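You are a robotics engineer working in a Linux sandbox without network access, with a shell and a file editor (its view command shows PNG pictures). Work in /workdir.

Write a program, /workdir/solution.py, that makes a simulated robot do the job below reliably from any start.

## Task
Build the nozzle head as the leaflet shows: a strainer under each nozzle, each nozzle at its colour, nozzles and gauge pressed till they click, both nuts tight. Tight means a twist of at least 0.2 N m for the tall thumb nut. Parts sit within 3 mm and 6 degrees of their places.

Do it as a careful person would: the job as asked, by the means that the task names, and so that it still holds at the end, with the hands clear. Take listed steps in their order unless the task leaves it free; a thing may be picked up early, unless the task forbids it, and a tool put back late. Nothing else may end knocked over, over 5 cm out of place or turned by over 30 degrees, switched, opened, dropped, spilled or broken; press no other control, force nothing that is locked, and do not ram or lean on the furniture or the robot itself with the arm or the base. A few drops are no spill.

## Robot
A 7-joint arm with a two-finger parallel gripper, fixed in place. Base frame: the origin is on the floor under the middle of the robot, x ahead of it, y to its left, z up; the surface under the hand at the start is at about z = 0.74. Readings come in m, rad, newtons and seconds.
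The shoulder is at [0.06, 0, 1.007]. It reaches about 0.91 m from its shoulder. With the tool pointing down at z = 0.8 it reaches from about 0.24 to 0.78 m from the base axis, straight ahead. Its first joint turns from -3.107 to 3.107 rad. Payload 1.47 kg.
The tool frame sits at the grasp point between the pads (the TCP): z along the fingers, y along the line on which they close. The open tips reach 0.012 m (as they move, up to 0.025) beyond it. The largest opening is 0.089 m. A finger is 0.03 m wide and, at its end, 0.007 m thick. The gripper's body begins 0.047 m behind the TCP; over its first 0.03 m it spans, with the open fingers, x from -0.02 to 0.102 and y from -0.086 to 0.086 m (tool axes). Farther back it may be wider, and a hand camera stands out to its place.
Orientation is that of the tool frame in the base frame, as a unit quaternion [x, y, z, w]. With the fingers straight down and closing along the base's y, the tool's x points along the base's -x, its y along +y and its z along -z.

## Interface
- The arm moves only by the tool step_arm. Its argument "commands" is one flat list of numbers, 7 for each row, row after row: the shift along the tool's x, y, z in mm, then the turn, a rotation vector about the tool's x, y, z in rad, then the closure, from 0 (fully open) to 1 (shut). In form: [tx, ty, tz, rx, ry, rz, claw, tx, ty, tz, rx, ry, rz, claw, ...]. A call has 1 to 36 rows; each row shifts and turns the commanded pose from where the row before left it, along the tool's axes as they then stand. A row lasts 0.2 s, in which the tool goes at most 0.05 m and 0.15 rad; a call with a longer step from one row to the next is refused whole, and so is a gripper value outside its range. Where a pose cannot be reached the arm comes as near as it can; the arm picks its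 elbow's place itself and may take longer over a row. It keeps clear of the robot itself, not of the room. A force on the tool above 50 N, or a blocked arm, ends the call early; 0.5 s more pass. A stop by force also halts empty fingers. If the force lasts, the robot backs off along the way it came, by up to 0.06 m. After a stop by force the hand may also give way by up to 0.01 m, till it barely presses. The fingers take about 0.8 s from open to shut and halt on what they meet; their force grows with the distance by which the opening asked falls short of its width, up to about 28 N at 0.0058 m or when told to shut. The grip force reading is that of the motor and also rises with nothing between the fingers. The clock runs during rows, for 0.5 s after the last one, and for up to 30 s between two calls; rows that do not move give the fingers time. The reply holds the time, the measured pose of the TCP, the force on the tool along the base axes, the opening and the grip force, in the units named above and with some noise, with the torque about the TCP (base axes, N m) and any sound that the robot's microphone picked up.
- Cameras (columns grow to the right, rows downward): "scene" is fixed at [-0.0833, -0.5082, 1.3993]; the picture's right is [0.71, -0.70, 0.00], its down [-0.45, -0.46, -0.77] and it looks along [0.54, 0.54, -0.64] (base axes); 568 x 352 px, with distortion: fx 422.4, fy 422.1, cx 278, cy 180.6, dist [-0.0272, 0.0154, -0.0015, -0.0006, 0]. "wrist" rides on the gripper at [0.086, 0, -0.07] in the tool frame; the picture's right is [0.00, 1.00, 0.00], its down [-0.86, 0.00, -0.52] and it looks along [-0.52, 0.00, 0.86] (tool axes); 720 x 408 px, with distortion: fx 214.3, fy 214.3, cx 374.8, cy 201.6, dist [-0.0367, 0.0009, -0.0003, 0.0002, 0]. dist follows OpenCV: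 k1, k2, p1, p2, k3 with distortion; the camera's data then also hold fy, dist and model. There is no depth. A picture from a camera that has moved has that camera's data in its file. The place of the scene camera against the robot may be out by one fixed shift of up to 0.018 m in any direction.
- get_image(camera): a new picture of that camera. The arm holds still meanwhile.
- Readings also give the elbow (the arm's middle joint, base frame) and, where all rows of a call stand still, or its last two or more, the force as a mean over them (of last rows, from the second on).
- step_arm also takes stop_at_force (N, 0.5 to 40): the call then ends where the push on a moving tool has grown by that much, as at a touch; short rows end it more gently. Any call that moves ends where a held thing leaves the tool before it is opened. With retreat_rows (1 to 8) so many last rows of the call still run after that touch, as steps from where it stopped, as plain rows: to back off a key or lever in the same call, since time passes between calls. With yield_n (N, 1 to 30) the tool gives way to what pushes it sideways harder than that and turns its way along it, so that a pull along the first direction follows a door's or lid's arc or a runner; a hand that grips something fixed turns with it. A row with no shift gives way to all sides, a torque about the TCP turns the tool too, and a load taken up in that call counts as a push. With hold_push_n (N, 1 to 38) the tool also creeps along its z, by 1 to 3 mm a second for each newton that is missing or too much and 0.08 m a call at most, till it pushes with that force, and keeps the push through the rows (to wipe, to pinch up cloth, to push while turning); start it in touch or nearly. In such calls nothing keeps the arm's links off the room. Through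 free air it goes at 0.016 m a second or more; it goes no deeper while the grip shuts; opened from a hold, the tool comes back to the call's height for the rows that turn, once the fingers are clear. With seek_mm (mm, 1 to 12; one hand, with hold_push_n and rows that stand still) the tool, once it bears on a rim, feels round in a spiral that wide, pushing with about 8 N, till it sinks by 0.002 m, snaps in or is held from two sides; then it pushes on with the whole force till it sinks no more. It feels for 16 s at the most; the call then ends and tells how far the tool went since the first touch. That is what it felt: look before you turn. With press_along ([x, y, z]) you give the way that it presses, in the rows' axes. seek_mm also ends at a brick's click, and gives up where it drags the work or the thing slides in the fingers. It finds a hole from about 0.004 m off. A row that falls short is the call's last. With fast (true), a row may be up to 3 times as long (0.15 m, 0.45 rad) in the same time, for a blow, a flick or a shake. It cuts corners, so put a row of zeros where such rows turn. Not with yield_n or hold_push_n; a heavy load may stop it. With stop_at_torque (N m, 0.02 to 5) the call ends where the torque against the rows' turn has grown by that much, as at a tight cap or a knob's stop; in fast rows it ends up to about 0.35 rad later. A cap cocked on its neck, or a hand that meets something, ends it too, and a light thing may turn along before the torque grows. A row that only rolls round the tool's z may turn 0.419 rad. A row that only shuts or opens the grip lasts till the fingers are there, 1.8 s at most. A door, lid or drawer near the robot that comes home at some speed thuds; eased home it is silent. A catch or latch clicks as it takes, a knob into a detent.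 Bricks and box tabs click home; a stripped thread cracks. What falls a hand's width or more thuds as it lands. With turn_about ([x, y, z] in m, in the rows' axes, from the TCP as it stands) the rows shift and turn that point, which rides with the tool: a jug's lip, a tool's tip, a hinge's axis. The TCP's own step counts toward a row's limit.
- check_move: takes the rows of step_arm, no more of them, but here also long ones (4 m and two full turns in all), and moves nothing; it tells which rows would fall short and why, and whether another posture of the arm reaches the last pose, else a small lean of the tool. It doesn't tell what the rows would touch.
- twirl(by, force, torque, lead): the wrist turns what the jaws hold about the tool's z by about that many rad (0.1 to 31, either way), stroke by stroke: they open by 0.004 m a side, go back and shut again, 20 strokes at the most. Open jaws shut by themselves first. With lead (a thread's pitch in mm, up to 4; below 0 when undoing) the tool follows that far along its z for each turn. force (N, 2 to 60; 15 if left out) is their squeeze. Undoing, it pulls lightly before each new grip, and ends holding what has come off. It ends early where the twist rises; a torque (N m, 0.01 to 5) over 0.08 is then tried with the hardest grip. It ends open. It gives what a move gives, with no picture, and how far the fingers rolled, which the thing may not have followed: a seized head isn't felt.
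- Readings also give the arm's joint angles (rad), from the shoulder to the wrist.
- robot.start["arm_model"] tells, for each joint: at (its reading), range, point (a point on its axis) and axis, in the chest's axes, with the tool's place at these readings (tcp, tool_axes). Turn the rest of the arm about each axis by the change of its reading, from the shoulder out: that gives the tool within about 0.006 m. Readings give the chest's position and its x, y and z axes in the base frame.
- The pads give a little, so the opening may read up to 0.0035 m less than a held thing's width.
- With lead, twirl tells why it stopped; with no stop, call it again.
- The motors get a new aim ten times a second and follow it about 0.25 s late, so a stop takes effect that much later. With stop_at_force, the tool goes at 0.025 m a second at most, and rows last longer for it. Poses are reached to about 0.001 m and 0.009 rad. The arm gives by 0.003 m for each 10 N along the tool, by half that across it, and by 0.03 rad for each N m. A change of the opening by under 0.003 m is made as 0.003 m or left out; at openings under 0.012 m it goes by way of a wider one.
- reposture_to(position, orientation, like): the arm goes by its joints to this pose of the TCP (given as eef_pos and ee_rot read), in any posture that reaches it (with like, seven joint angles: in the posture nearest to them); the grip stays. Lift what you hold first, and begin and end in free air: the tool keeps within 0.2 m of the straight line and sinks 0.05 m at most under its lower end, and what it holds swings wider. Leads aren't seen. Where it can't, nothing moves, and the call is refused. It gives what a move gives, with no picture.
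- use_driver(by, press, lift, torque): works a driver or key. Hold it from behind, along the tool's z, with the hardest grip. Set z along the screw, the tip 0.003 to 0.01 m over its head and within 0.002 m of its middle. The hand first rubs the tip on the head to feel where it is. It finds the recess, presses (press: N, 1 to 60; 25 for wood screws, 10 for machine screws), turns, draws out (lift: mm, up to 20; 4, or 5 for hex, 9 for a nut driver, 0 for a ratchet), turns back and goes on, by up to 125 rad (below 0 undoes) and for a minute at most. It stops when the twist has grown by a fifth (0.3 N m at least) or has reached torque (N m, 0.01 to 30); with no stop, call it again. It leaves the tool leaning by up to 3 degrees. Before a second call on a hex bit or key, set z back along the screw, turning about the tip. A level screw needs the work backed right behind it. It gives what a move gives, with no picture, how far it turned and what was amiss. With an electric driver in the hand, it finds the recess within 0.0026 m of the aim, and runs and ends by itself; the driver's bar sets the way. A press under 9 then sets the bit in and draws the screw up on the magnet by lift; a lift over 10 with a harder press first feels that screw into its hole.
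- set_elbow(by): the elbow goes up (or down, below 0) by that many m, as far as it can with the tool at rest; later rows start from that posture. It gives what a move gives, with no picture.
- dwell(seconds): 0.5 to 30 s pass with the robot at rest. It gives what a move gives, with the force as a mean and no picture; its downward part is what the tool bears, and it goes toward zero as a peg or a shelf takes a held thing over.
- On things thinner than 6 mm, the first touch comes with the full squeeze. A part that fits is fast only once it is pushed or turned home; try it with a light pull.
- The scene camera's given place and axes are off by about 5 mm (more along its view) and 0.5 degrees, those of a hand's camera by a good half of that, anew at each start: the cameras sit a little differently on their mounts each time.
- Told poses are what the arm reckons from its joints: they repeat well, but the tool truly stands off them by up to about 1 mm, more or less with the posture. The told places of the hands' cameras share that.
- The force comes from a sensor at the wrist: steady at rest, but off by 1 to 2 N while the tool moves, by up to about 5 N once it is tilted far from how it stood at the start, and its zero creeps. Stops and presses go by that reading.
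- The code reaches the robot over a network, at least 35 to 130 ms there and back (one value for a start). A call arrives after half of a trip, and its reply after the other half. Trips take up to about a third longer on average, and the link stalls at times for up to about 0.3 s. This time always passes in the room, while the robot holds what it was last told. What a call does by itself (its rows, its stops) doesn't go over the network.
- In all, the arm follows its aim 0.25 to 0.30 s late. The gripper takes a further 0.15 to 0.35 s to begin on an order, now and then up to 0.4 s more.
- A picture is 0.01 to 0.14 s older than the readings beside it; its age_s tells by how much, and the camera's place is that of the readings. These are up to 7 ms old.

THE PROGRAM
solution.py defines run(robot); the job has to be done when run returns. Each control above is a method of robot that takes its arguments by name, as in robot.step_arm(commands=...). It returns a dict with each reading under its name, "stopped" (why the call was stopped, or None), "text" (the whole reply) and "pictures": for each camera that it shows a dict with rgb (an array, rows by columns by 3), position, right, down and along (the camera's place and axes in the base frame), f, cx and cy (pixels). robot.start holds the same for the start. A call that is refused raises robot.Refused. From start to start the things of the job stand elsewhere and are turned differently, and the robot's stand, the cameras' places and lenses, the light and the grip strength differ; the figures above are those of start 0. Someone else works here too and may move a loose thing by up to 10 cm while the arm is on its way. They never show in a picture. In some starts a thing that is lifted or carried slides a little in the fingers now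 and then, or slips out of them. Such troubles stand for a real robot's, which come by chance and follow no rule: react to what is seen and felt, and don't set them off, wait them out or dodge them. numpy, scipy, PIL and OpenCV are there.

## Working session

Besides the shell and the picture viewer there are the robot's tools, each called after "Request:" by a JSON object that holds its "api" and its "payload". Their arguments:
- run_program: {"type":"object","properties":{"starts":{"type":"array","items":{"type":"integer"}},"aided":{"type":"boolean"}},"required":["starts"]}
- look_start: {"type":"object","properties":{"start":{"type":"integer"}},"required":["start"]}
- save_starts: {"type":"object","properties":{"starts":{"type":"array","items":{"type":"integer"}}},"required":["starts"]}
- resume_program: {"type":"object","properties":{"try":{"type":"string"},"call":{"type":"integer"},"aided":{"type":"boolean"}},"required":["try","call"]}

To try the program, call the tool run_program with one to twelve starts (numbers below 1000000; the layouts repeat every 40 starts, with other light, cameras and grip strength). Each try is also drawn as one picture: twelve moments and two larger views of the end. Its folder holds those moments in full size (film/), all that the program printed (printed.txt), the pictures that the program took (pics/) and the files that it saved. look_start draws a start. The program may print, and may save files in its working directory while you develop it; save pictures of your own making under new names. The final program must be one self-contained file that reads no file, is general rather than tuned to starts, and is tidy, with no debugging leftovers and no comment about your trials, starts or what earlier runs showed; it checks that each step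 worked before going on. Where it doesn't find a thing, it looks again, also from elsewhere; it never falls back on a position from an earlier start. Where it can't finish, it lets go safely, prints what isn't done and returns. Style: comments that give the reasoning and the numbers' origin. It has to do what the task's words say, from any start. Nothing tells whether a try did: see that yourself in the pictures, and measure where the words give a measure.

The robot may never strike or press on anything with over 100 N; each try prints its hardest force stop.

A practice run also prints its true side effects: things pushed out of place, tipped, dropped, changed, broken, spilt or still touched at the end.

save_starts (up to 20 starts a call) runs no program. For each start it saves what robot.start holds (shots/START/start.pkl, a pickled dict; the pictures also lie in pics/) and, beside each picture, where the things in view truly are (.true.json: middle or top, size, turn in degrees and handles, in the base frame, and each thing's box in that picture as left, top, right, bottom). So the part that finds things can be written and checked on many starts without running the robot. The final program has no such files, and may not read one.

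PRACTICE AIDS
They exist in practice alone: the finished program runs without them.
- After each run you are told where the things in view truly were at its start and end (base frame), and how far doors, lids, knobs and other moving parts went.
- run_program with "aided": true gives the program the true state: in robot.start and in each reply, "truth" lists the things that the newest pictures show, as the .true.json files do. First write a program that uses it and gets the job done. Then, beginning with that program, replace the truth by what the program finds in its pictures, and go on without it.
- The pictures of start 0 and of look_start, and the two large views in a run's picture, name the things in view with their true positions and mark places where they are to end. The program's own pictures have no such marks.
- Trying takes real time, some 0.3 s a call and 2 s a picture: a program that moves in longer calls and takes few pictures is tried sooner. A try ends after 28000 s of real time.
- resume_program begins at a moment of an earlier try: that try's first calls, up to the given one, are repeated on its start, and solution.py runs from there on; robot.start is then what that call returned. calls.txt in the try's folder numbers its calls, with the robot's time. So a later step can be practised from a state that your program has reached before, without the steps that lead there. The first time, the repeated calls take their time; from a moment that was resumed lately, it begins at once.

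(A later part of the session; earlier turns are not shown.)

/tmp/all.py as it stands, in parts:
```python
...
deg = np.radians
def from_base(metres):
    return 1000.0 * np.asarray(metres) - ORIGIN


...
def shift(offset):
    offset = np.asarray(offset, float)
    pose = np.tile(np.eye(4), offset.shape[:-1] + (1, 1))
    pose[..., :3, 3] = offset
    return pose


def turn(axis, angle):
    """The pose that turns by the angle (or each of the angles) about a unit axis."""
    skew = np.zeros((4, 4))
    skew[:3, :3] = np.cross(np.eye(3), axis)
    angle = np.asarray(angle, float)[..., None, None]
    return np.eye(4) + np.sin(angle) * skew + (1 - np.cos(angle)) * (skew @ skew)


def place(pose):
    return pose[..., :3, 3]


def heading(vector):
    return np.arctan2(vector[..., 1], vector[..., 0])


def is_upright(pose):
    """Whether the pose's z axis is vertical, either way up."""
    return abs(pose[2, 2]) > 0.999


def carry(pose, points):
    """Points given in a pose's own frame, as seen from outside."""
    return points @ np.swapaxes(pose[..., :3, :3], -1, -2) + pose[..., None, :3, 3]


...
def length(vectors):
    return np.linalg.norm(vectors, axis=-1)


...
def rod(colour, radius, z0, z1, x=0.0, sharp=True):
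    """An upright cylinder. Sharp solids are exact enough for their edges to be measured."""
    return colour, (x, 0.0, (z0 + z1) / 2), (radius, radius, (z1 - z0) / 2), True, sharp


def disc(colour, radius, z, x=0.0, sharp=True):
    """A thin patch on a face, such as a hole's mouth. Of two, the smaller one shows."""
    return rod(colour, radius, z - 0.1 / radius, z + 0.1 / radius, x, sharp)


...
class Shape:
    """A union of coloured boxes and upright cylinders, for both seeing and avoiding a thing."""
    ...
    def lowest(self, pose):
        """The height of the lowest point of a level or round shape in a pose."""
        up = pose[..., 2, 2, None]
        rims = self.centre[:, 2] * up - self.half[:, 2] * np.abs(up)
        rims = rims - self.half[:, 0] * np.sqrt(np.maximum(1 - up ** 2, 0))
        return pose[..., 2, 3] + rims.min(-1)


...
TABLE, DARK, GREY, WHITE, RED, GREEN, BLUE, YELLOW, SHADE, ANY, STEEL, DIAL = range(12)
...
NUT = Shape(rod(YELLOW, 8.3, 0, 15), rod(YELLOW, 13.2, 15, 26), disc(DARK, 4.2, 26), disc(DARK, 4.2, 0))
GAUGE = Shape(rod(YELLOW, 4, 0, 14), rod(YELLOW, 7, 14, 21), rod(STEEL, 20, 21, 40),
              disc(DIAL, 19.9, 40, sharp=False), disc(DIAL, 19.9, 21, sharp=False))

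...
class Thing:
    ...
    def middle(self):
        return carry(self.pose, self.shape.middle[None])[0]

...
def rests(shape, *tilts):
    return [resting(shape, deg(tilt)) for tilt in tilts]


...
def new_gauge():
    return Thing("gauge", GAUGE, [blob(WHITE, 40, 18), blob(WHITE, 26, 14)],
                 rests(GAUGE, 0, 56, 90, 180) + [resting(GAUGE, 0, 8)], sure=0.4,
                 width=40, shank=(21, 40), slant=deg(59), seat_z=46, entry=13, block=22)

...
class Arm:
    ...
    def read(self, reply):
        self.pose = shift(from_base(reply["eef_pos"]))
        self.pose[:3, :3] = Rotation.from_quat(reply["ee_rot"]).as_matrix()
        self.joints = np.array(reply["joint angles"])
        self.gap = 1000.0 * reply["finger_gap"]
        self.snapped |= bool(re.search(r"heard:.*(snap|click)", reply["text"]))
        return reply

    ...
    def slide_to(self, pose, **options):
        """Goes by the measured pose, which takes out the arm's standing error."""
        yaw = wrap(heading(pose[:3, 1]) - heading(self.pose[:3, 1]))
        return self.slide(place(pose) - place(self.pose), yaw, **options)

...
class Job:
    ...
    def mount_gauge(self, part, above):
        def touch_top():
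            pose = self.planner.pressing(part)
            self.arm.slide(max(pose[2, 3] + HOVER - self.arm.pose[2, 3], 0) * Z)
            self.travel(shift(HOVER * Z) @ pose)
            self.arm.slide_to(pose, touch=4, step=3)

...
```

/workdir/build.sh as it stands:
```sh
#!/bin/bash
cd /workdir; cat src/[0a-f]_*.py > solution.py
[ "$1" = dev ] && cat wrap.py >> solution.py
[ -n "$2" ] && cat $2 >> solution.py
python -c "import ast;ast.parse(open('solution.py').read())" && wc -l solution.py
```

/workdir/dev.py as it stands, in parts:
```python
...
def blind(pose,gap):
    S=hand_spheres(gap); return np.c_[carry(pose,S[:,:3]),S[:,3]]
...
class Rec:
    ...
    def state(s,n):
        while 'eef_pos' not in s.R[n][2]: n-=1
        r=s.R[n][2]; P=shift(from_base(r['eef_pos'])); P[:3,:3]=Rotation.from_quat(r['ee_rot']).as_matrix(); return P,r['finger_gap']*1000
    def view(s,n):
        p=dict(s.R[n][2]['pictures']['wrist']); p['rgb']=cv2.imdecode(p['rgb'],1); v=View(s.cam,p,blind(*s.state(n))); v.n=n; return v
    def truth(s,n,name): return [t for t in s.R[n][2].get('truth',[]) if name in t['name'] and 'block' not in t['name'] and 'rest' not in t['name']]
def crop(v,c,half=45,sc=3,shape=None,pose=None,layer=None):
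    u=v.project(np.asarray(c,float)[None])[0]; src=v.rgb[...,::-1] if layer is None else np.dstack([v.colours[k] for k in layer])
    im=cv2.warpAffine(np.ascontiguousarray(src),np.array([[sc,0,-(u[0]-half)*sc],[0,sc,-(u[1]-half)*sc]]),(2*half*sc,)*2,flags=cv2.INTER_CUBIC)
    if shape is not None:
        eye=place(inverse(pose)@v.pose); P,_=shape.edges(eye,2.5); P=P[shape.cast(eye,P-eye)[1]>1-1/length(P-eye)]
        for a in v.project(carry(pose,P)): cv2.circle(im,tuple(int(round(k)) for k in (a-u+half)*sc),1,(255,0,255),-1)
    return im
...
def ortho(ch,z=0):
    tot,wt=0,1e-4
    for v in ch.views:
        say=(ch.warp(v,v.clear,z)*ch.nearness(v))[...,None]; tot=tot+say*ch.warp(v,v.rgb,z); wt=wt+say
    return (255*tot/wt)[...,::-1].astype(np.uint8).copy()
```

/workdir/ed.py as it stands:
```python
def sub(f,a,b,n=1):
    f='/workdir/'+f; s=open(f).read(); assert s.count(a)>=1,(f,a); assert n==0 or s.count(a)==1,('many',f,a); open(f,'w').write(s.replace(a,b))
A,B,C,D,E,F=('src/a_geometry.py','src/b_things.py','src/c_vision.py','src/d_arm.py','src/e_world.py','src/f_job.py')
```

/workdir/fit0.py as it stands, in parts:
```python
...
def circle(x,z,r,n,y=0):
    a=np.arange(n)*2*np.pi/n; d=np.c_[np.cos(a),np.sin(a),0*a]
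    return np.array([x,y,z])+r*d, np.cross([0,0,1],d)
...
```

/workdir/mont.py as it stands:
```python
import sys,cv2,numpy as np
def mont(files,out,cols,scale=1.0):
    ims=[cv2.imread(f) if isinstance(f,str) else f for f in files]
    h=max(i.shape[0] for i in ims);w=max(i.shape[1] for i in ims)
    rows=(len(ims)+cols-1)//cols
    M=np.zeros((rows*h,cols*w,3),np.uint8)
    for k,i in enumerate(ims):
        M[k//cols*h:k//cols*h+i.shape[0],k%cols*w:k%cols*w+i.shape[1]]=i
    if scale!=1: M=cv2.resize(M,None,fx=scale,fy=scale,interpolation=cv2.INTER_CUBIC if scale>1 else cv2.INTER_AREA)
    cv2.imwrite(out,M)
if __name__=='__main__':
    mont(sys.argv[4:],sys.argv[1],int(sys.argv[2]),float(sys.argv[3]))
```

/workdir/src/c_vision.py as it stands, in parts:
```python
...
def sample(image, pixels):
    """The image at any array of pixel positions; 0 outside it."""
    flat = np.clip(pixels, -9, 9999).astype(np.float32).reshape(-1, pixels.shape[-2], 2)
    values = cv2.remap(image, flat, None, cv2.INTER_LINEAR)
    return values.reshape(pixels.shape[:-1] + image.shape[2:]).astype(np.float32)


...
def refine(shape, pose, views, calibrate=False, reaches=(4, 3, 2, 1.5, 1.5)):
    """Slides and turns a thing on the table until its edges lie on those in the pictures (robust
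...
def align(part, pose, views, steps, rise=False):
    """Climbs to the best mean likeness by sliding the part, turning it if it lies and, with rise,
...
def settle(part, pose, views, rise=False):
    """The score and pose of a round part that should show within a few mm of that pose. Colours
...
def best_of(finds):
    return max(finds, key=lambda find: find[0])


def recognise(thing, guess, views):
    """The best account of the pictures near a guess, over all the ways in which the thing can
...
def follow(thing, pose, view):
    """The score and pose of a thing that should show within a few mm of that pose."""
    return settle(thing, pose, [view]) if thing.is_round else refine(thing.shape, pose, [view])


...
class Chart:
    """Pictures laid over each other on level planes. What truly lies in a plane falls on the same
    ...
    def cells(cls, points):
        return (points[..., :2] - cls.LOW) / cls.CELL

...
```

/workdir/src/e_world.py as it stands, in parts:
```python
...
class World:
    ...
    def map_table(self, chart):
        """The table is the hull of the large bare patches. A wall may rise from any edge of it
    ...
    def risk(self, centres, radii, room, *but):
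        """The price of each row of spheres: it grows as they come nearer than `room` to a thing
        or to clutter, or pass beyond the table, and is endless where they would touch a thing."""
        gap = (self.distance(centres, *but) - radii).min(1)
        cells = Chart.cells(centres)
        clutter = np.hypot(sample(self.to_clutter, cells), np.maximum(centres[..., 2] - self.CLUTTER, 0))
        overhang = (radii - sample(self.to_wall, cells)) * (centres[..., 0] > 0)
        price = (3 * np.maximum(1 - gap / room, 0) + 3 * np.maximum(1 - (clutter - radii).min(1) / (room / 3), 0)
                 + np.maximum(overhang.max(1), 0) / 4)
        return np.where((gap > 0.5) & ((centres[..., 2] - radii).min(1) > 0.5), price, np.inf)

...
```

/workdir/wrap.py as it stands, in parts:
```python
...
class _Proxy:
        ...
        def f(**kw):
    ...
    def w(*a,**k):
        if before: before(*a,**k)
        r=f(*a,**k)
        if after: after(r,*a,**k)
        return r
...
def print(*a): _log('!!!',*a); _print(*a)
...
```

Request:
{"api": "run_program", "payload": {"starts": [26,39,66,79,20,68,27,35], "aided": true}}

```text
start 26: the program ran to its end; ended at 282 s after 157 calls; force stops 0; side effects: none; picture: runs/023_start26/film.png
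truly, at the start (base frame, m): manifold bar middle [0.408, 0.159, 0.776], turned 28.0 degrees; thimble strainer middle [0.43, 0.563, 0.753], turned 17.0 degrees; thimble strainer middle [0.387, 0.389, 0.753], turned 153.0 degrees; thimble strainer middle [0.374, 0.431, 0.753], turned 156.0 degrees; thimble strainer middle [0.546, 0.415, 0.753], turned 161.0 degrees; keeper plate middle [0.469, -0.089, 0.756], turned -68.0 degrees; green nozzle middle [0.255, 0.322, 0.751], turned -146.0 degrees; red nozzle middle [0.422, 0.62, 0.751], turned -55.0 degrees; blue nozzle middle [0.344, 0.309, 0.751], turned 105.0 degrees; yellow nozzle middle [0.298, 0.48, 0.751], turned -17.0 degrees; tall thumb nut middle [0.373, 0.012, 0.753], turned 173.0 degrees; tall thumb nut middle [0.266, -0.075, 0.753], turned -103.0 degrees; test gauge middle [0.275, -0.196, 0.754], turned 161.0 degrees; leaflet middle [0.681, 0.177, 0.873], turned -92.0 degrees; strainer block middle [0.485, 0.47, 0.748], turned -90.0 degrees
truly, at the end (base frame, m): manifold bar middle [0.408, 0.159, 0.776], turned 28.0 degrees; thimble strainer middle [0.43, 0.563, 0.753], turned 17.0 degrees; thimble strainer middle [0.387, 0.389, 0.753], turned 153.0 degrees; thimble strainer middle [0.374, 0.431, 0.753], turned 156.0 degrees; thimble strainer middle [0.569, 0.454, 0.753], turned 162.0 degrees; keeper plate middle [0.469, -0.089, 0.756], turned -68.0 degrees; green nozzle middle [0.255, 0.322, 0.751], turned -146.0 degrees; red nozzle middle [0.378, 0.635, 0.751], turned -106.0 degrees; blue nozzle middle [0.344, 0.309, 0.751], turned 105.0 degrees; yellow nozzle middle [0.298, 0.48, 0.751], turned -17.0 degrees; tall thumb nut middle [0.373, 0.012, 0.753], turned 173.0 degrees; tall thumb nut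 middle [0.291, -0.03, 0.753], turned -108.0 degrees; test gauge middle [0.314, -0.226, 0.754], turned 158.0 degrees; gauge block middle [0.297, -0.148, 0.751], turned -92.0 degrees; keeper plate rest middle [0.469, -0.089, 0.746], turned -68.0 degrees
calls 157 sim 282 real 639 cpu 148

start 39: the program ran to its end; ended at 69 s after 50 calls; force stops 1, the hardest at 50 N; side effects: none; picture: runs/023_start39/film.png
truly, at the start (base frame, m): manifold bar middle [0.441, 0.033, 0.776], turned -104.0 degrees; thimble strainer middle [0.471, 0.469, 0.753], turned -3.0 degrees; thimble strainer middle [0.402, 0.381, 0.753], turned 171.0 degrees; thimble strainer middle [0.548, 0.28, 0.753], turned 82.0 degrees; thimble strainer middle [0.419, 0.313, 0.753], turned 151.0 degrees; keeper plate middle [0.542, -0.273, 0.756], turned -100.0 degrees; green nozzle middle [0.365, 0.298, 0.761], turned -84.0 degrees; red nozzle middle [0.294, 0.433, 0.751], turned -9.0 degrees; blue nozzle middle [0.306, 0.26, 0.751], turned -73.0 degrees; yellow nozzle middle [0.246, 0.317, 0.751], turned -31.0 degrees; tall thumb nut middle [0.316, 0.028, 0.753], turned 102.0 degrees; tall thumb nut middle [0.385, -0.175, 0.753], turned 5.0 degrees; test gauge middle [0.34, -0.349, 0.754], turned 41.0 degrees; leaflet middle [0.708, 0.032, 0.873], turned -90.0 degrees; keeper plate rest middle [0.542, -0.273, 0.746], turned -100.0 degrees
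truly, at the end (base frame, m): manifold bar middle [0.441, 0.033, 0.776], turned -104.0 degrees; thimble strainer middle [0.471, 0.469, 0.753], turned -3.0 degrees; thimble strainer middle [0.402, 0.381, 0.753], turned 171.0 degrees; thimble strainer middle [0.548, 0.28, 0.753], turned 82.0 degrees; thimble strainer middle [0.419, 0.313, 0.753], turned 151.0 degrees; keeper plate middle [0.542, -0.273, 0.756], turned -100.0 degrees; green nozzle middle [0.365, 0.298, 0.761], turned -84.0 degrees; red nozzle middle [0.294, 0.433, 0.751], turned -9.0 degrees; blue nozzle middle [0.306, 0.26, 0.751], turned -73.0 degrees; yellow nozzle middle [0.246, 0.317, 0.751], turned -31.0 degrees; tall thumb nut middle [0.316, 0.028, 0.753], turned 102.0 degrees; tall thumb nut middle [0.385, -0.175, 0.753], turned 5.0 degrees; test gauge middle [0.34, -0.349, 0.754], turned 41.0 degrees
6, in _run
    job = Job(robot); job.survey(); w=job.world; g=w.gauge; pl=job.planner
                      ~~~~~~~~~~^^
  File "solution.py", line 1440, in survey
    chart = Chart(views + near + self.sweep(600, 150, -1))
                                 ~~~~~~~~~~^^^^^^^^^^^^^^
  File "solution.py", line 1359, in sweep
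    self.travel(pose)
    ~~~~~~~~~~~^^^^^^
  File "solution.py", line 1331, in travel
    self.arm.swing(joints, stop)
    ~~~~~~~~~~~~~~^^^^^^^^^^^^^^
  File "solution.py", line 886, in swing
    raise Trouble("a move was cut short")
<run_path>.Trouble: a move was cut short

calls 50 sim 69 real 89 cpu 8

start 66: the program ran to its end; ended at 277 s after 154 calls; force stops 0; side effects: none; picture: runs/023_start66/film.png
truly, at the start (base frame, m): manifold bar middle [0.408, 0.159, 0.776], turned 28.0 degrees; thimble strainer middle [0.43, 0.563, 0.753], turned 17.0 degrees; thimble strainer middle [0.387, 0.389, 0.753], turned 153.0 degrees; thimble strainer middle [0.374, 0.431, 0.753], turned 156.0 degrees; thimble strainer middle [0.546, 0.415, 0.753], turned 161.0 degrees; keeper plate middle [0.469, -0.089, 0.756], turned -68.0 degrees; green nozzle middle [0.255, 0.322, 0.751], turned -146.0 degrees; red nozzle middle [0.422, 0.62, 0.751], turned -55.0 degrees; blue nozzle middle [0.344, 0.309, 0.751], turned 105.0 degrees; yellow nozzle middle [0.298, 0.48, 0.751], turned -17.0 degrees; tall thumb nut middle [0.373, 0.012, 0.753], turned 173.0 degrees; tall thumb nut middle [0.266, -0.075, 0.753], turned -103.0 degrees; test gauge middle [0.275, -0.196, 0.754], turned 161.0 degrees; keeper plate rest middle [0.469, -0.089, 0.746], turned -68.0 degrees; gauge block middle [0.293, -0.148, 0.751], turned -97.0 degrees; leaflet middle [0.681, 0.177, 0.873], turned -92.0 degrees
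truly, at the end (base frame, m): manifold bar middle [0.408, 0.159, 0.776], turned 28.0 degrees; thimble strainer middle [0.43, 0.563, 0.753], turned 17.0 degrees; thimble strainer middle [0.387, 0.389, 0.753], turned 153.0 degrees; thimble strainer middle [0.374, 0.431, 0.753], turned 156.0 degrees; thimble strainer middle [0.57, 0.455, 0.753], turned 161.0 degrees; keeper plate middle [0.469, -0.089, 0.756], turned -68.0 degrees; green nozzle middle [0.255, 0.322, 0.751], turned -146.0 degrees; red nozzle middle [0.381, 0.636, 0.751], turned -137.0 degrees; blue nozzle middle [0.344, 0.309, 0.751], turned 105.0 degrees; yellow nozzle middle [0.298, 0.48, 0.751], turned -17.0 degrees; tall thumb nut middle [0.33, -0.014, 0.753], turned 177.0 degrees; tall thumb nut middle [0.266, -0.075, 0.753], turned -103.0 degrees; test gauge middle [0.316, -0.206, 0.76], turned 54.0 degrees; gauge block middle [0.297, -0.148, 0.751], turned -91.0 degrees; keeper plate rest middle [0.469, -0.089, 0.746], turned -68.0 degrees
calls 154 sim 277 real 608 cpu 144

start 79: the program ran to its end; ended at 67 s after 50 calls; force stops 1, the hardest at 50 N; side effects: none; picture: runs/023_start79/film.png
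truly, at the start (base frame, m): manifold bar middle [0.441, 0.033, 0.776], turned -104.0 degrees; thimble strainer middle [0.471, 0.469, 0.753], turned -3.0 degrees; thimble strainer middle [0.402, 0.381, 0.753], turned 171.0 degrees; thimble strainer middle [0.548, 0.28, 0.753], turned 82.0 degrees; thimble strainer middle [0.419, 0.313, 0.753], turned 151.0 degrees; keeper plate middle [0.542, -0.273, 0.756], turned -100.0 degrees; green nozzle middle [0.365, 0.298, 0.761], turned -84.0 degrees; red nozzle middle [0.294, 0.433, 0.751], turned -9.0 degrees; blue nozzle middle [0.306, 0.26, 0.751], turned -73.0 degrees; yellow nozzle middle [0.246, 0.317, 0.751], turned -31.0 degrees; tall thumb nut middle [0.316, 0.028, 0.753], turned 102.0 degrees; tall thumb nut middle [0.385, -0.175, 0.753], turned 5.0 degrees; test gauge middle [0.34, -0.349, 0.754], turned 41.0 degrees; strainer block middle [0.485, 0.32, 0.748], turned -90.0 degrees
truly, at the end (base frame, m): manifold bar middle [0.441, 0.033, 0.776], turned -104.0 degrees; thimble strainer middle [0.471, 0.469, 0.753], turned -3.0 degrees; thimble strainer middle [0.402, 0.381, 0.753], turned 171.0 degrees; thimble strainer middle [0.548, 0.28, 0.753], turned 82.0 degrees; thimble strainer middle [0.419, 0.313, 0.753], turned 151.0 degrees; keeper plate middle [0.542, -0.273, 0.756], turned -100.0 degrees; green nozzle middle [0.365, 0.298, 0.761], turned -84.0 degrees; red nozzle middle [0.294, 0.433, 0.751], turned -9.0 degrees; blue nozzle middle [0.306, 0.26, 0.751], turned -73.0 degrees; yellow nozzle middle [0.246, 0.317, 0.751], turned -31.0 degrees; tall thumb nut middle [0.316, 0.028, 0.753], turned 102.0 degrees; tall thumb nut middle [0.385, -0.175, 0.753], turned 5.0 degrees; test gauge middle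 [0.34, -0.349, 0.754], turned 41.0 degrees
6, in _run
    job = Job(robot); job.survey(); w=job.world; g=w.gauge; pl=job.planner
                      ~~~~~~~~~~^^
  File "solution.py", line 1440, in survey
    chart = Chart(views + near + self.sweep(600, 150, -1))
                                 ~~~~~~~~~~^^^^^^^^^^^^^^
  File "solution.py", line 1359, in sweep
    self.travel(pose)
    ~~~~~~~~~~~^^^^^^
  File "solution.py", line 1331, in travel
    self.arm.swing(joints, stop)
    ~~~~~~~~~~~~~~^^^^^^^^^^^^^^
  File "solution.py", line 886, in swing
    raise Trouble("a move was cut short")
<run_path>.Trouble: a move was cut short

calls 50 sim 67 real 93 cpu 9

start 20: the program ran to its end; ended at 256 s after 143 calls; force stops 0; side effects: none; picture: runs/023_start20/film.png
truly, at the start (base frame, m): manifold bar middle [0.388, 0.422, 0.776], turned -56.0 degrees; thimble strainer middle [0.15, 0.763, 0.753], turned -87.0 degrees; thimble strainer middle [0.391, 0.67, 0.753], turned -155.0 degrees; thimble strainer middle [0.339, 0.643, 0.753], turned 17.0 degrees; thimble strainer middle [0.232, 0.595, 0.761], turned -45.0 degrees; keeper plate middle [0.591, 0.226, 0.756], turned -46.0 degrees; green nozzle middle [0.118, 0.425, 0.751], turned 171.0 degrees; red nozzle middle [0.11, 0.617, 0.751], turned -12.0 degrees; blue nozzle middle [0.22, 0.389, 0.751], turned -150.0 degrees; yellow nozzle middle [0.009, 0.488, 0.751], turned 63.0 degrees; tall thumb nut middle [0.321, 0.195, 0.753], turned 99.0 degrees; tall thumb nut middle [0.408, 0.104, 0.753], turned 148.0 degrees; test gauge middle [0.513, -0.019, 0.76], turned 10.0 degrees; gauge block middle [0.513, 0.047, 0.751], turned -56.0 degrees; keeper plate rest middle [0.591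, 0.226, 0.746], turned -46.0 degrees; leaflet middle [0.576, 0.499, 0.873], turned -46.0 degrees
truly, at the end (base frame, m): manifold bar middle [0.388, 0.422, 0.776], turned -56.0 degrees; thimble strainer middle [0.15, 0.763, 0.753], turned -87.0 degrees; thimble strainer middle [0.339, 0.643, 0.753], turned 17.0 degrees; thimble strainer middle [0.232, 0.595, 0.761], turned -45.0 degrees; keeper plate middle [0.591, 0.226, 0.756], turned -46.0 degrees; green nozzle middle [0.118, 0.425, 0.751], turned 171.0 degrees; red nozzle middle [0.1, 0.572, 0.751], turned -106.0 degrees; blue nozzle middle [0.22, 0.389, 0.751], turned -150.0 degrees; yellow nozzle middle [0.009, 0.488, 0.751], turned 63.0 degrees; tall thumb nut middle [0.321, 0.195, 0.753], turned 99.0 degrees; tall thumb nut middle [0.434, 0.148, 0.753], turned 139.0 degrees; test gauge middle [0.559, -0.035, 0.76], turned -169.0 degrees; gauge block middle [0.513, 0.047, 0.751], turned -56.0 degrees; keeper plate rest middle [0.591, 0.226, 0.746], turned -46.0 degrees
calls 143 sim 256 real 588 cpu 142

start 68: the program ran to its end; ended at 281 s after 154 calls; force stops 0; side effects: none; picture: runs/023_start68/film.png
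truly, at the start (base frame, m): manifold bar middle [0.245, 0.454, 0.776], turned 27.0 degrees; thimble strainer middle [0.022, 0.71, 0.753], turned -92.0 degrees; thimble strainer middle [0.099, 0.615, 0.753], turned 15.0 degrees; thimble strainer middle [0.257, 0.712, 0.753], turned -47.0 degrees; thimble strainer middle [0.19, 0.692, 0.753], turned 58.0 degrees; keeper plate middle [0.507, 0.393, 0.756], turned -57.0 degrees; green nozzle middle [0.152, 0.573, 0.751], turned -111.0 degrees; red nozzle middle [-0.02, 0.763, 0.751], turned -154.0 degrees; blue nozzle middle [0.072, 0.559, 0.751], turned -163.0 degrees; yellow nozzle middle [0.03, 0.645, 0.751], turned -70.0 degrees; tall thumb nut middle [0.317, 0.342, 0.753], turned 179.0 degrees; tall thumb nut middle [0.306, 0.265, 0.753], turned -116.0 degrees; test gauge middle [0.344, 0.142, 0.76], turned -42.0 degrees
truly, at the end (base frame, m): manifold bar middle [0.245, 0.454, 0.776], turned 27.0 degrees; keeper plate middle [0.507, 0.393, 0.756], turned -57.0 degrees; test gauge middle [0.375, 0.094, 0.76], turned 105.0 degrees; gauge block middle [0.392, 0.191, 0.751], turned -37.0 degrees; keeper plate rest middle [0.507, 0.393, 0.746], turned -57.0 degrees
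calls 154 sim 281 real 612 cpu 142

start 27: the program ran to its end; ended at 252 s after 144 calls; force stops 0; side effects: none; picture: runs/023_start27/film.png
truly, at the start (base frame, m): manifold bar middle [0.445, 0.43, 0.776], turned -62.0 degrees; thimble strainer middle [0.208, 0.77, 0.753], turned -155.0 degrees; thimble strainer middle [0.314, 0.737, 0.753], turned 54.0 degrees; thimble strainer middle [0.364, 0.598, 0.753], turned -163.0 degrees; thimble strainer middle [0.206, 0.516, 0.753], turned 35.0 degrees; keeper plate middle [0.694, 0.213, 0.756], turned -34.0 degrees; green nozzle middle [0.147, 0.483, 0.751], turned 161.0 degrees; red nozzle middle [0.194, 0.613, 0.751], turned 41.0 degrees; blue nozzle middle [0.231, 0.365, 0.751], turned -37.0 degrees; yellow nozzle middle [0.126, 0.415, 0.751], turned -25.0 degrees; tall thumb nut middle [0.397, 0.31, 0.753], turned -56.0 degrees; tall thumb nut middle [0.643, 0.153, 0.753], turned -77.0 degrees; test gauge middle [0.443, 0.196, 0.76], turned -155.0 degrees; strainer block middle [0.258, 0.64, 0.748], turned -45.0 degrees
truly, at the end (base frame, m): manifold bar middle [0.445, 0.43, 0.776], turned -62.0 degrees; thimble strainer middle [0.208, 0.77, 0.753], turned -155.0 degrees; thimble strainer middle [0.314, 0.737, 0.753], turned 54.0 degrees; thimble strainer middle [0.249, 0.505, 0.753], turned 42.0 degrees; keeper plate middle [0.694, 0.213, 0.756], turned -34.0 degrees; green nozzle middle [0.147, 0.483, 0.751], turned 161.0 degrees; blue nozzle middle [0.231, 0.365, 0.751], turned -37.0 degrees; yellow nozzle middle [0.126, 0.415, 0.751], turned -25.0 degrees; tall thumb nut middle [0.398, 0.259, 0.753], turned -56.0 degrees; tall thumb nut middle [0.643, 0.153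, 0.753], turned -77.0 degrees; test gauge middle [0.475, 0.23, 0.76], turned -160.0 degrees; gauge block middle [0.466, 0.131, 0.751], turned -64.0 degrees; keeper plate rest middle [0.694, 0.213, 0.746], turned -34.0 degrees; leaflet middle [0.61, 0.611, 0.873], turned -43.0 degrees
calls 144 sim 252 real 619 cpu 163

start 35: the program ran to its end; ended at 275 s after 156 calls; force stops 0; side effects: none; picture: runs/023_start35/film.png
truly, at the start (base frame, m): manifold bar middle [0.372, 0.043, 0.776], turned 178.0 degrees; thimble strainer middle [0.355, 0.603, 0.753], turned -28.0 degrees; thimble strainer middle [0.649, 0.423, 0.753], turned -116.0 degrees; thimble strainer middle [0.558, 0.44, 0.753], turned 112.0 degrees; thimble strainer middle [0.405, 0.341, 0.753], turned -137.0 degrees; keeper plate middle [0.477, -0.197, 0.756], turned -86.0 degrees; green nozzle middle [0.431, 0.277, 0.751], turned -67.0 degrees; red nozzle middle [0.365, 0.451, 0.751], turned -76.0 degrees; blue nozzle middle [0.286, 0.175, 0.751], turned -162.0 degrees; yellow nozzle middle [0.302, 0.333, 0.751], turned 134.0 degrees; tall thumb nut middle [0.333, -0.044, 0.753], turned -51.0 degrees; tall thumb nut middle [0.405, -0.044, 0.753], turned -112.0 degrees; test gauge middle [0.265, -0.168, 0.76], turned -42.0 degrees; leaflet middle [0.647, 0.148, 0.873], turned -92.0 degrees; keeper plate rest middle [0.477, -0.197, 0.746], turned -86.0 degrees; gauge block middle [0.365, -0.21, 0.751], turned -90.0 degrees
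truly, at the end (base frame, m): manifold bar middle [0.372, 0.043, 0.776], turned 178.0 degrees; thimble strainer middle [0.355, 0.603, 0.753], turned -28.0 degrees; thimble strainer middle [0.649, 0.423, 0.753], turned -116.0 degrees; thimble strainer middle [0.581, 0.48, 0.753], turned 117.0 degrees; thimble strainer middle [0.405, 0.341, 0.753], turned -137.0 degrees; keeper plate middle [0.477, -0.197, 0.756], turned -86.0 degrees; green nozzle middle [0.431, 0.277, 0.751], turned -67.0 degrees; red nozzle middle [0.396, 0.488, 0.751], turned -13.0 degrees; blue nozzle middle [0.286, 0.175, 0.751], turned -162.0 degrees; yellow nozzle middle [0.302, 0.333, 0.751], turned 134.0 degrees; tall thumb nut middle [0.29, -0.069, 0.753], turned -49.0 degrees; tall thumb nut middle [0.405, -0.044, 0.753], turned -112.0 degrees; test gauge middle [0.308, -0.13, 0.76], turned -55.0 degrees; gauge block middle [0.365, -0.21, 0.751], turned -90.0 degrees; keeper plate rest middle [0.477, -0.197, 0.746], turned -86.0 degrees; leaflet middle [0.647, 0.148, 0.873], turned -92.0 degrees
calls 156 sim 274 real 593 cpu 136
```

```bash
cd /workdir; tail -22 runs/023_start39/log.txt | grep -v '^ \|^Trace' | cut -c1-220; cat > t39.py <<'E'
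from dev import *
ims=[]
for run in ('023_start39','023_start79'):
    r=Rec(run); w=World(); L=open(r.dir+'/log.txt').read().splitlines()
    n1=int(next(l for l in L if 'sightings leaflet' in l)[1:4]); r.cam.mount=np.eye(4)
    ch=Chart([r.view(n) for n in r.pics if n<=n1]); w.map_table(ch); im=ortho(ch)
    for m,c in ((w.table,(0,255,0)),(w.to_wall>0,(0,0,255))):
        cv2.drawContours(im,cv2.findContours(m.astype(np.uint8),cv2.RETR_LIST,cv2.CHAIN_APPROX_NONE)[0],-1,c,1)
    for n in range(len(r.R)-6,len(r.R)):
        if r.R[n][0]=='reposture_to':
            P,g=r.state(n); print(n,place(P).round(),from_base(r.R[n][1]['position']).round(),r.R[n][2]['stopped'],np.round(r.R[n][2]['force']))
    P,g=r.state(len(r.R)-1); S=blind(P,g)
    for s in S[S[:,3]>10]: cv2.circle(im,tuple(Chart.cells(s[:3]).astype(int).tolist()),int(s[3]/2.5),(255,0,0),1)
    ims.append(im[::-1])
cv2.imwrite('o.png',np.hstack(ims))
E
python t39.py
```

```text
[ 34    44s] recognise leaflet f0 0.68 at [625.  31. 132.] tilt 27 err [-23.3  -1.1  -1.4] ttilt 0 dyaw -0.3
[ 50    69s]     reposture_to {} | the force on the tool passed its limit at 50 N (the readings are from after the stop) [] z 169.9 gap 88.7 F [ 0. -1.  0.]
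[ 50    69s] Traceback (most recent call last):
<run_path>.Trouble: a move was cut short

46 [234. 553. 151.] [234. 552. 150.] None [-0.  0. -0.]
48 [156. 368. 230.] [156. 368. 230.] None [0. 0. 0.]
49 [-76. 392. 230.] [-76. 393. 230.] None [ 0.  0. -0.]
50 [-108.  564.  170.] [-114.  589.  150.] the force on the tool passed its limit at 50 N (the readings are from after the stop); the commanded pose is now the measured one [ 0. -1.  0.]
46 [234. 552. 150.] [234. 552. 150.] None [-0. -0. -0.]
48 [156. 368. 230.] [156. 368. 230.] None [ 0. -0. -0.]
49 [-75. 393. 230.] [-76. 393. 230.] None [ 0. -0.  0.]
50 [-108.  564.  168.] [-114.  589.  150.] the force on the tool passed its limit at 50 N (the readings are from after the stop); the commanded pose is now the measured one [ 0. -4.  0.]
```

View /workdir/o.png

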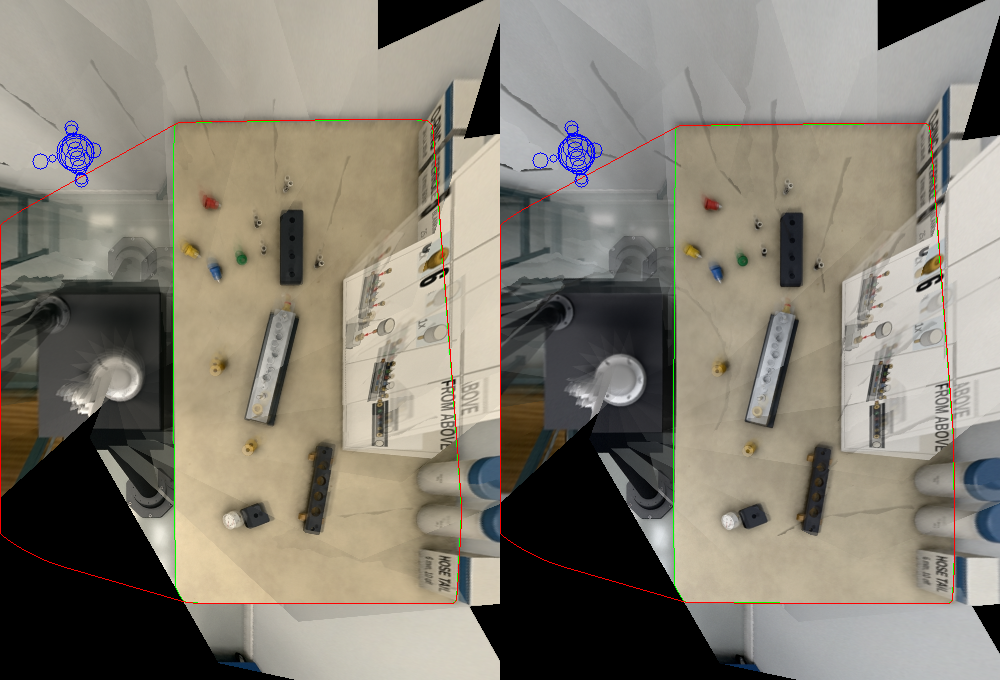

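```bash
cd /workdir; python - <<'E'
from ed import *
sub(E,'overhang = (radii - sample(self.to_wall, cells)) * (centres[..., 0] > 0)','overhang = radii - sample(self.to_wall, cells)')
E
for s in 26 66 20 68 27 35; do echo "-- $s"; grep -E 'recognise (test )?gauge|!!!|stop_at|sightings gauge' runs/023_start$s/log.txt | cut -c1-130 | sed 's/  */ /g'; done; grep -E 'recognise|SHOVE|refresh|sightings' runs/023_start26/log.txt | tail -22 | head -14| cut -c1-120
```

```text
-- 26
[ 50 66s] sightings gauge [(0.54, 216, -196, 16), (0.29, 742, -293, 20), (0.25, 743, -314, 20), (0.24, 742, -114, 28), (0.22, 7
[132 236s] recognise gauge f0 0.53 at [ 215. -197. 16.] tilt 56 err [-0.4 -1.3 2. ] ttilt 56 dyaw 96.6
[144 262s] recognise gauge f0 0.48 at [ 255. -226. 16.] tilt 56 err [ 1.1 -0.1 2. ] ttilt 56 dyaw 130.3
-- 66
[ 48 58s] sightings gauge [(0.49, 216, -196, 16), (0.23, 737, -300, 16), (0.23, 783, -104, 16)]
[129 232s] recognise gauge f0 0.52 at [ 215. -198. 16.] tilt 56 err [-0.5 -1.6 2. ] ttilt 56 dyaw 95.9
[141 257s] recognise gauge f0 0.54 at [ 257. -206. 20.] tilt 90 err [ 0.9 -0. 0. ] ttilt 90 dyaw -88.7
-- 20
[ 49 61s] sightings gauge [(0.56, 453, -20, 20)]
[116 205s] recognise gauge f0 0.52 at [452. -20. 20.] tilt 90 err [-1. -1.4 0. ] ttilt 90 dyaw -87.1
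[130 235s] recognise gauge f0 0.56 at [498. -35. 20.] tilt 90 err [-0.8 -0.3 0. ] ttilt 90 dyaw 89.4
-- 68
[ 47 62s] sightings gauge [(0.52, 283, 143, 20), (0.27, 769, 462, 28), (0.23, 702, 532, 20)]
[127 230s] recognise gauge f0 0.50 at [284. 143. 20.] tilt 90 err [-0. 1.3 0. ] ttilt 90 dyaw -92.6
[141 260s] recognise gauge f0 0.51 at [316. 95. 20.] tilt 90 err [1.1 1.3 0. ] ttilt 90 dyaw 90.1
-- 27
[ 49 61s] sightings gauge [(0.52, 382, 196, 20)]
[119 207s] recognise gauge f0 0.63 at [383. 195. 20.] tilt 90 err [ 0.2 -1. 0. ] ttilt 90 dyaw -90.6
[131 232s] recognise gauge f0 0.60 at [416. 229. 20.] tilt 90 err [ 1. -1. 0.] ttilt 90 dyaw -90.4
-- 35
[ 51 68s] sightings gauge [(0.58, 205, -167, 20), (0.31, 744, -344, 20), (0.25, 745, -402, 20), (0.24, 782, -260, 20)]
[129 224s] recognise gauge f0 0.59 at [ 205. -169. 20.] tilt 0 err [ 0.2 -0.6 0. ] ttilt 0
[142 252s] recognise gauge f0 0.52 at [ 249. -130. 20.] tilt 90 err [ 0.9 -0.2 0. ] ttilt 90 dyaw 89.0
[ 50    66s] sightings strainer [(0.67, 486, 416, 13), (0.66, 314, 432, 13), (0.65, 370, 564, 13), (0.62, 328, 390, 13),
[ 85   148s] recognise red nozzle f0 0.74 at [362. 621.  11.] tilt 97 err [0.2 0.5 0.1] ttilt 98 dyaw 0.3
[ 85   148s]   refresh
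[ 85   148s] recognise strainer f0 0.59 at [370. 564.  13.] tilt 0 err [0.2 1.  0. ] ttilt 0
[ 85   148s] SHOVE red nozzle
[ 95   170s] recognise red nozzle f0 0.75 at [318. 635.  11.] tilt 97 err [0.2 0.4 0.1] ttilt 99 dyaw 52.5
[ 95   170s]   refresh
[ 99   176s] recognise strainer f0 0.59 at [486. 416.  13.] tilt 0 err [0.2 1.2 0. ] ttilt 0
[ 99   176s]   refresh
[ 99   176s] SHOVE strainer
[107   193s] recognise strainer f0 0.66 at [509. 455.  13.] tilt 0 err [-0.   0.7  0. ] ttilt 0
[107   193s]   refresh
[113   201s] recognise thumb nut f0 0.80 at [206. -74.  13.] tilt 0 err [0.2 0.8 0. ] ttilt 0
[113   201s]   refresh
```

```bash
cd /workdir; cat > t37.py <<'E'
from dev import *
g=new_gauge(); ims=[]
for run,ns in (('023_start26',(132,144)),('023_start66',(129,))):
    r=Rec(run)
    for n in ns:
        V=[r.view(k) for k in r.pics if k<=n][-4:]; t=r.truth(V[-1].n,'gauge')[0]; c=from_base(t['centre'])
        guess=shift(c*(X+Y)+[8,-8,0]); st=g.shape.radius/np.array([4,4,4,8,12]); best=[]
        for rest in g.rests[:4]:
            o=[]
            for y in [0] if is_upright(rest) else deg(np.arange(0,360,30)):
                s0,p=align(g,guess@turn(Z,y)@rest,V,st); o.append((s0,p))
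            o.sort(key=lambda x:-x[0]); f=[settle(g,p,V) for _,p in o[:4]]; best+=f
            print(run,n,' '.join('%.2f>%.2f y%.0f'%(a[0],b[0],np.degrees(heading(b[1][:3,1]))) for a,b in zip(o,f)))
        ims.append(np.hstack([crop(v,c,42,3,g.shape,best_of(best)[1]) for v in V]))
cv2.imwrite('o.png',np.vstack(ims))
E
python t37.py
```

```text
023_start26 132 0.37>0.29 y90
023_start26 132 0.57>0.53 y-12 0.56>0.52 y-12 0.55>0.54 y-12 0.40>0.33 y-50
023_start26 132 0.39>0.32 y-80 0.38>0.33 y-75 0.38>0.30 y69 0.38>0.30 y70
023_start26 132 0.07>0.14 y90
023_start26 144 0.33>0.26 y90
023_start26 144 0.54>0.46 y18 0.54>0.48 y18 0.53>0.47 y18 0.53>0.47 y19
023_start26 144 0.33>0.31 y58 0.31>0.27 y74 0.31>0.29 y19 0.31>0.28 y23
023_start26 144 0.05>0.19 y90
023_start66 129 0.40>0.30 y90
023_start66 129 0.58>0.52 y-13 0.57>0.51 y-13 0.56>0.52 y-13 0.42>0.32 y-70
023_start66 129 0.40>0.30 y-76 0.39>0.31 y-75 0.36>0.30 y-21 0.35>0.31 y-20
023_start66 129 0.07>0.10 y90
```

View /workdir/o.png

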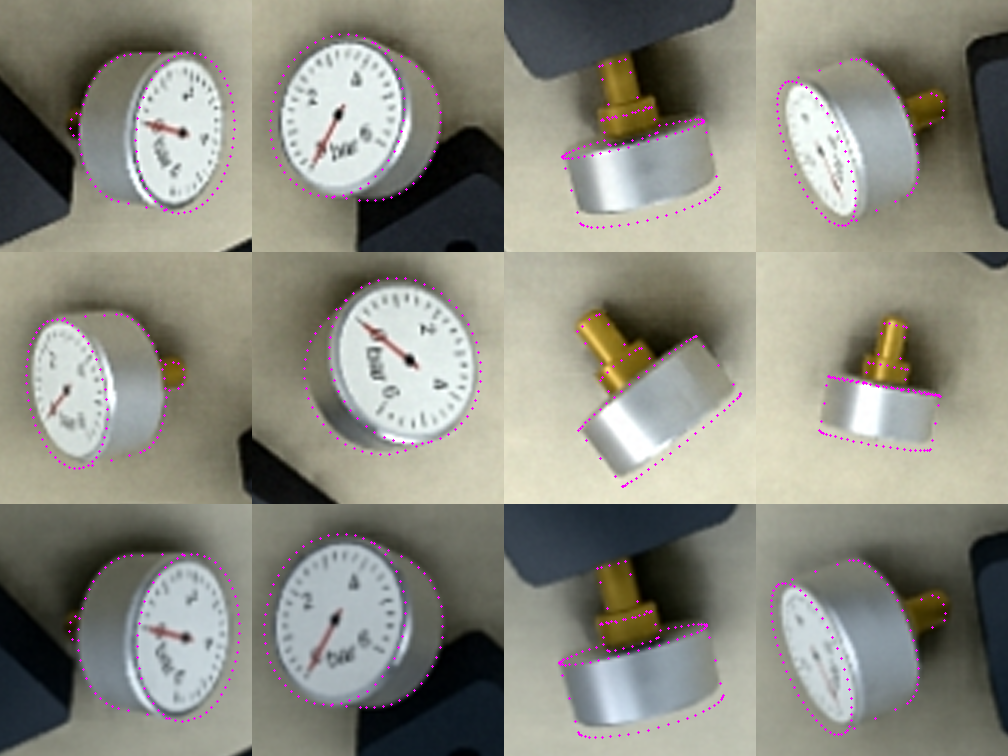

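```bash
cd /workdir; cat > t40.py <<'E'
from dev import *
g=new_gauge(); D=[]
for run,ns in (('023_start26',(132,144)),('023_start66',(129,141)),('023_start20',(116,)),('023_start68',(127,)),('023_start35',(129,142))):
    r=Rec(run)
    for n in ns:
        V=[r.view(k) for k in r.pics if k<=n][-4:]; t=r.truth(V[-1].n,'gauge')[0]; c=from_base(t['centre'])
        D.append((V,c,recognise(g,shift(c*(X+Y)),V)[1],t['tilt']))
for z0,z1,R,rd in ((21,40,20,19.9),(21,38,20,19.9),(21,37,20,19.9),(21,36,20,19.9),(21,37,20,18),(22,37,20,18),(20,37,20,18),(21,37,19.5,18),(21,37,20.5,18)):
    S=Shape(rod(YELLOW,4,0,14),rod(YELLOW,7,14,z0),rod(STEEL,R,z0,z1),disc(DIAL,rd,z1,sharp=False),disc(DIAL,19.9,z0,sharp=False))
    o=[refine(S,p,V) for V,c,p,_ in D]
    print(z0,z1,R,rd,' '.join('%.2f'%x[0] for x in o),'mean %.3f'%np.mean([x[0] for x in o]),'err',' '.join('%.1f'%length((carry(x[1],g.shape.middle[None])[0]-d[1])[:2]) for x,d in zip(o,D)))
E
python t40.py
```

```text
21 40 20 19.9 0.48 0.40 0.42 0.45 0.46 0.38 0.53 0.45 mean 0.446 err 1.4 1.0 1.6 0.8 1.3 1.2 0.6 0.9
21 38 20 19.9 0.53 0.57 0.51 0.46 0.55 0.52 0.56 0.57 mean 0.534 err 1.3 1.0 1.5 1.9 1.9 1.4 0.3 2.7
21 37 20 19.9 0.65 0.65 0.63 0.53 0.64 0.59 0.50 0.66 mean 0.606 err 1.1 1.4 1.5 2.8 2.8 1.6 0.7 3.0
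21 36 20 19.9 0.67 0.65 0.67 0.41 0.62 0.53 0.39 0.49 mean 0.554 err 1.8 1.9 1.9 2.7 3.3 2.0 0.7 3.2
21 37 20 18 0.56 0.61 0.61 0.55 0.66 0.59 0.57 0.64 mean 0.600 err 1.1 1.4 1.6 2.4 2.7 1.6 0.6 3.0
22 37 20 18 0.54 0.52 0.54 0.44 0.62 0.53 0.60 0.54 mean 0.541 err 0.6 0.7 1.0 1.3 2.3 1.2 0.3 2.2
20 37 20 18 0.61 0.55 0.55 0.46 0.56 0.52 0.50 0.54 mean 0.537 err 2.2 1.6 2.3 2.9 2.8 2.3 1.0 3.6
21 37 19.5 18 0.56 0.62 0.55 0.53 0.59 0.54 0.53 0.55 mean 0.558 err 0.8 1.4 1.4 2.5 2.7 1.7 0.2 3.0
21 37 20.5 18 0.44 0.40 0.54 0.43 0.53 0.42 0.46 0.52 mean 0.468 err 0.2 1.4 1.6 2.6 2.5 1.9 0.9 2.8
```

```bash
cd /workdir; python - <<'E'
s=open('t40.py').read(); a=s.index('for z0,z1,R,rd')
open('t40.py','w').write(s[:a]+'''
for h0,z0,z1,R,rs,rh in ((14,22,38,20,4,7),(16,23,39,20,4,7),(17,24,40,20,4,7),(16,24,40,20,4,7),(15,24,40,20,4,7),(16,23.5,39.5,20,4,7),(16,23,38.5,20,4,7),(16,23,39,20,4.5,7),(16,23,39,20,4,7.7),(16,23,39,19.7,4,7)):
    S=Shape(rod(YELLOW,rs,0,h0),rod(YELLOW,rh,h0,z0),rod(STEEL,R,z0,z1),disc(DIAL,R-.1,z1,sharp=False),disc(DIAL,R-.1,z0,sharp=False))
    o=[refine(S,shift(-(S.lowest(p))*Z)@p,V) for V,c,p,_ in D]
    print(h0,z0,z1,R,rs,rh,' '.join('%.2f'%x[0] for x in o),'mean %.3f'%np.mean([x[0] for x in o]),'err',' '.join('%.1f'%length((carry(x[1],g.shape.middle[None])[0]-d[1])[:2]) for x,d in zip(o,D)))
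print([t for t in T0[35] if 'gauge' in t['name']])
''')
E
python t40.py
```

```text
14 22 38 20 4 7 0.67 0.64 0.62 0.55 0.65 0.57 0.61 0.67 mean 0.625 err 0.3 0.8 0.7 1.4 1.8 0.8 0.1 2.0
16 23 39 20 4 7 0.65 0.66 0.61 0.55 0.64 0.59 0.58 0.66 mean 0.619 err 0.5 0.7 0.1 0.8 1.1 0.9 0.8 1.0
17 24 40 20 4 7 0.62 0.67 0.61 0.52 0.65 0.58 0.55 0.66 mean 0.607 err 1.4 1.4 1.0 0.4 0.9 1.7 1.1 0.1
16 24 40 20 4 7 0.62 0.67 0.61 0.53 0.64 0.58 0.55 0.66 mean 0.608 err 1.3 1.4 1.0 0.4 1.0 1.7 1.1 0.1
15 24 40 20 4 7 0.63 0.67 0.61 0.57 0.64 0.57 0.55 0.69 mean 0.617 err 1.3 1.4 1.0 0.4 1.0 1.7 1.1 0.1
16 23.5 39.5 20 4 7 0.64 0.67 0.61 0.53 0.64 0.57 0.54 0.66 mean 0.609 err 0.9 1.0 0.5 0.5 0.9 1.3 1.2 0.6
16 23 38.5 20 4 7 0.67 0.65 0.63 0.52 0.66 0.59 0.64 0.61 mean 0.622 err 0.2 0.5 0.1 0.9 1.3 0.7 0.7 1.1
16 23 39 20 4.5 7 0.63 0.68 0.60 0.54 0.66 0.59 0.58 0.67 mean 0.617 err 0.5 0.8 0.2 0.9 1.0 0.9 0.8 1.0
16 23 39 20 4 7.7 0.65 0.66 0.61 0.54 0.66 0.61 0.58 0.69 mean 0.625 err 0.5 0.7 0.2 0.8 1.0 0.9 0.8 1.0
16 23 39 19.7 4 7 0.68 0.67 0.61 0.56 0.66 0.56 0.65 0.65 mean 0.631 err 0.8 1.0 0.4 0.8 0.9 0.9 0.3 1.0
[{'name': 'test gauge', 'centre': [0.265, -0.168, 0.76], 'size': [0.04, 0.04, 0.04], 'yaw': -42.0, 'tilt': 0, 'foot_top_z': [0.74, 0.78], 'box': [227, -5, 263, 35]}, {'name': 'gauge block', 'centre': [0.365, -0.21, 0.751], 'size': [0.048, 0.052, 0.022], 'yaw': -90.0, 'tilt': 0, 'foot_top_z': [0.74, 0.762], 'box': [221, 75, 264, 111]}]
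```

```bash
cd /workdir; python - <<'E'
from ed import *
sub(B,'''GAUGE = Shape(rod(YELLOW, 4, 0, 14), rod(YELLOW, 7, 14, 21), rod(STEEL, 20, 21, 40),
              disc(DIAL, 19.9, 40, sharp=False), disc(DIAL, 19.9, 21, sharp=False))''','''GAUGE = Shape(rod(YELLOW, 4, 0, 16), rod(YELLOW, 7.5, 16, 23), rod(STEEL, 20, 23, 39),
              disc(DIAL, 19.9, 39, sharp=False), disc(DIAL, 19.9, 23, sharp=False))''')
sub(B,'shank=(21, 40)','shank=(23, 39)')
sub(B,'rests(GAUGE, 0, 56, 90, 180)','rests(GAUGE, 0, 55.5, 90, 180)')
sub(F,"self.arm.slide_to(pose, touch=4, step=3)","self.arm.slide_to(shift(-2 * Z) @ pose, touch=4, step=3)")
E
cat > t41.py <<'E'
from dev import *
g=new_gauge(); rng=np.random.default_rng(1)
for run,ns in (('023_start26',(132,144)),('023_start66',(129,141)),('023_start20',(116,)),('023_start68',(127,)),('023_start35',(129,142))):
    r=Rec(run)
    for n in ns:
        V=[r.view(k) for k in r.pics if k<=n][-4:]; t=r.truth(V[-1].n,'gauge')[0]; c=from_base(t['centre']); a=rng.uniform(0,7)
        s,p=recognise(g,shift(c*(X+Y)+[20*np.cos(a),20*np.sin(a),0]),V); m=lambda p:carry(p,g.shape.middle[None])[0]
        F=[follow(g,p,v) for v in V+[r.view(k) for k in r.pics if k>n][:(6 if n==ns[-1] and len(ns)>1 else 0)]]
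        print(run,t['tilt'],'%.2f'%s,(m(p)-c).round(1),' '.join('%.2f/%.1f'%(f[0],length(m(f[1])-m(p))) for f in F))
E
export OMP_NUM_THREADS=1 OPENBLAS_NUM_THREADS=1; python t41.py & (for s in 26 39 20 27 28 35; do python t16.py $s | sed 's/|.*| ga/ ga/'; done); wait; ./build.sh dev
```

```text
26 20s st F3.1(0)  ga F3.1(0)
39 11s st F3.2(0)  ga F2.3(0)
20 15s st F4.6(20)  ga F4.1(-32)
023_start26 56 0.63 [0.  0.7 0.5] 0.51/1.4 0.50/12.3 0.49/0.8 0.64/0.4
023_start26 56 0.61 [0.3 0.8 0.5] 0.63/0.5 0.47/8.9 0.53/0.3 0.49/0.7 0.55/0.3 0.64/0.3 0.62/7.7 0.53/0.5 0.56/2.3 0.55/0.5
023_start66 56 0.61 [0.2 0.4 0.5] 0.52/1.0 0.59/1.6 0.53/0.4 0.56/0.5
023_start66 90 0.60 [0.4 0.1 0. ] 0.57/1.0 0.57/0.8 0.62/0.4 0.65/0.5 0.63/0.4 0.59/0.3 0.57/0.5 0.61/0.5 0.57/0.5 0.56/0.4
023_start20 90 0.60 [-0.8 -0.2  0. ] 0.59/1.0 0.58/0.4 0.65/0.2 0.57/0.6
023_start68 90 0.62 [0.2 1.2 0. ] 0.59/0.4 0.61/0.5 0.64/0.5 0.60/0.2
023_start35 0 0.60 [ 0.8  0.2 -0.5] 0.56/0.2 0.68/0.4 0.57/2.6 0.53/0.1
023_start35 90 0.65 [0.5 0.2 0. ] 0.64/0.8 0.60/0.5 0.65/0.6 0.62/0.2 0.65/0.3 0.60/0.7 0.60/0.4 0.58/0.4 0.63/0.5 0.62/0.6
27 11s st F4.5(20)  ga S8.1(0,0,t90) F2.9(-32)
28 11s st F3.0(0)  ga F2.9(-32)
35 18s st F3.2(0)  ga F2.0(20)
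1823 solution.py
```

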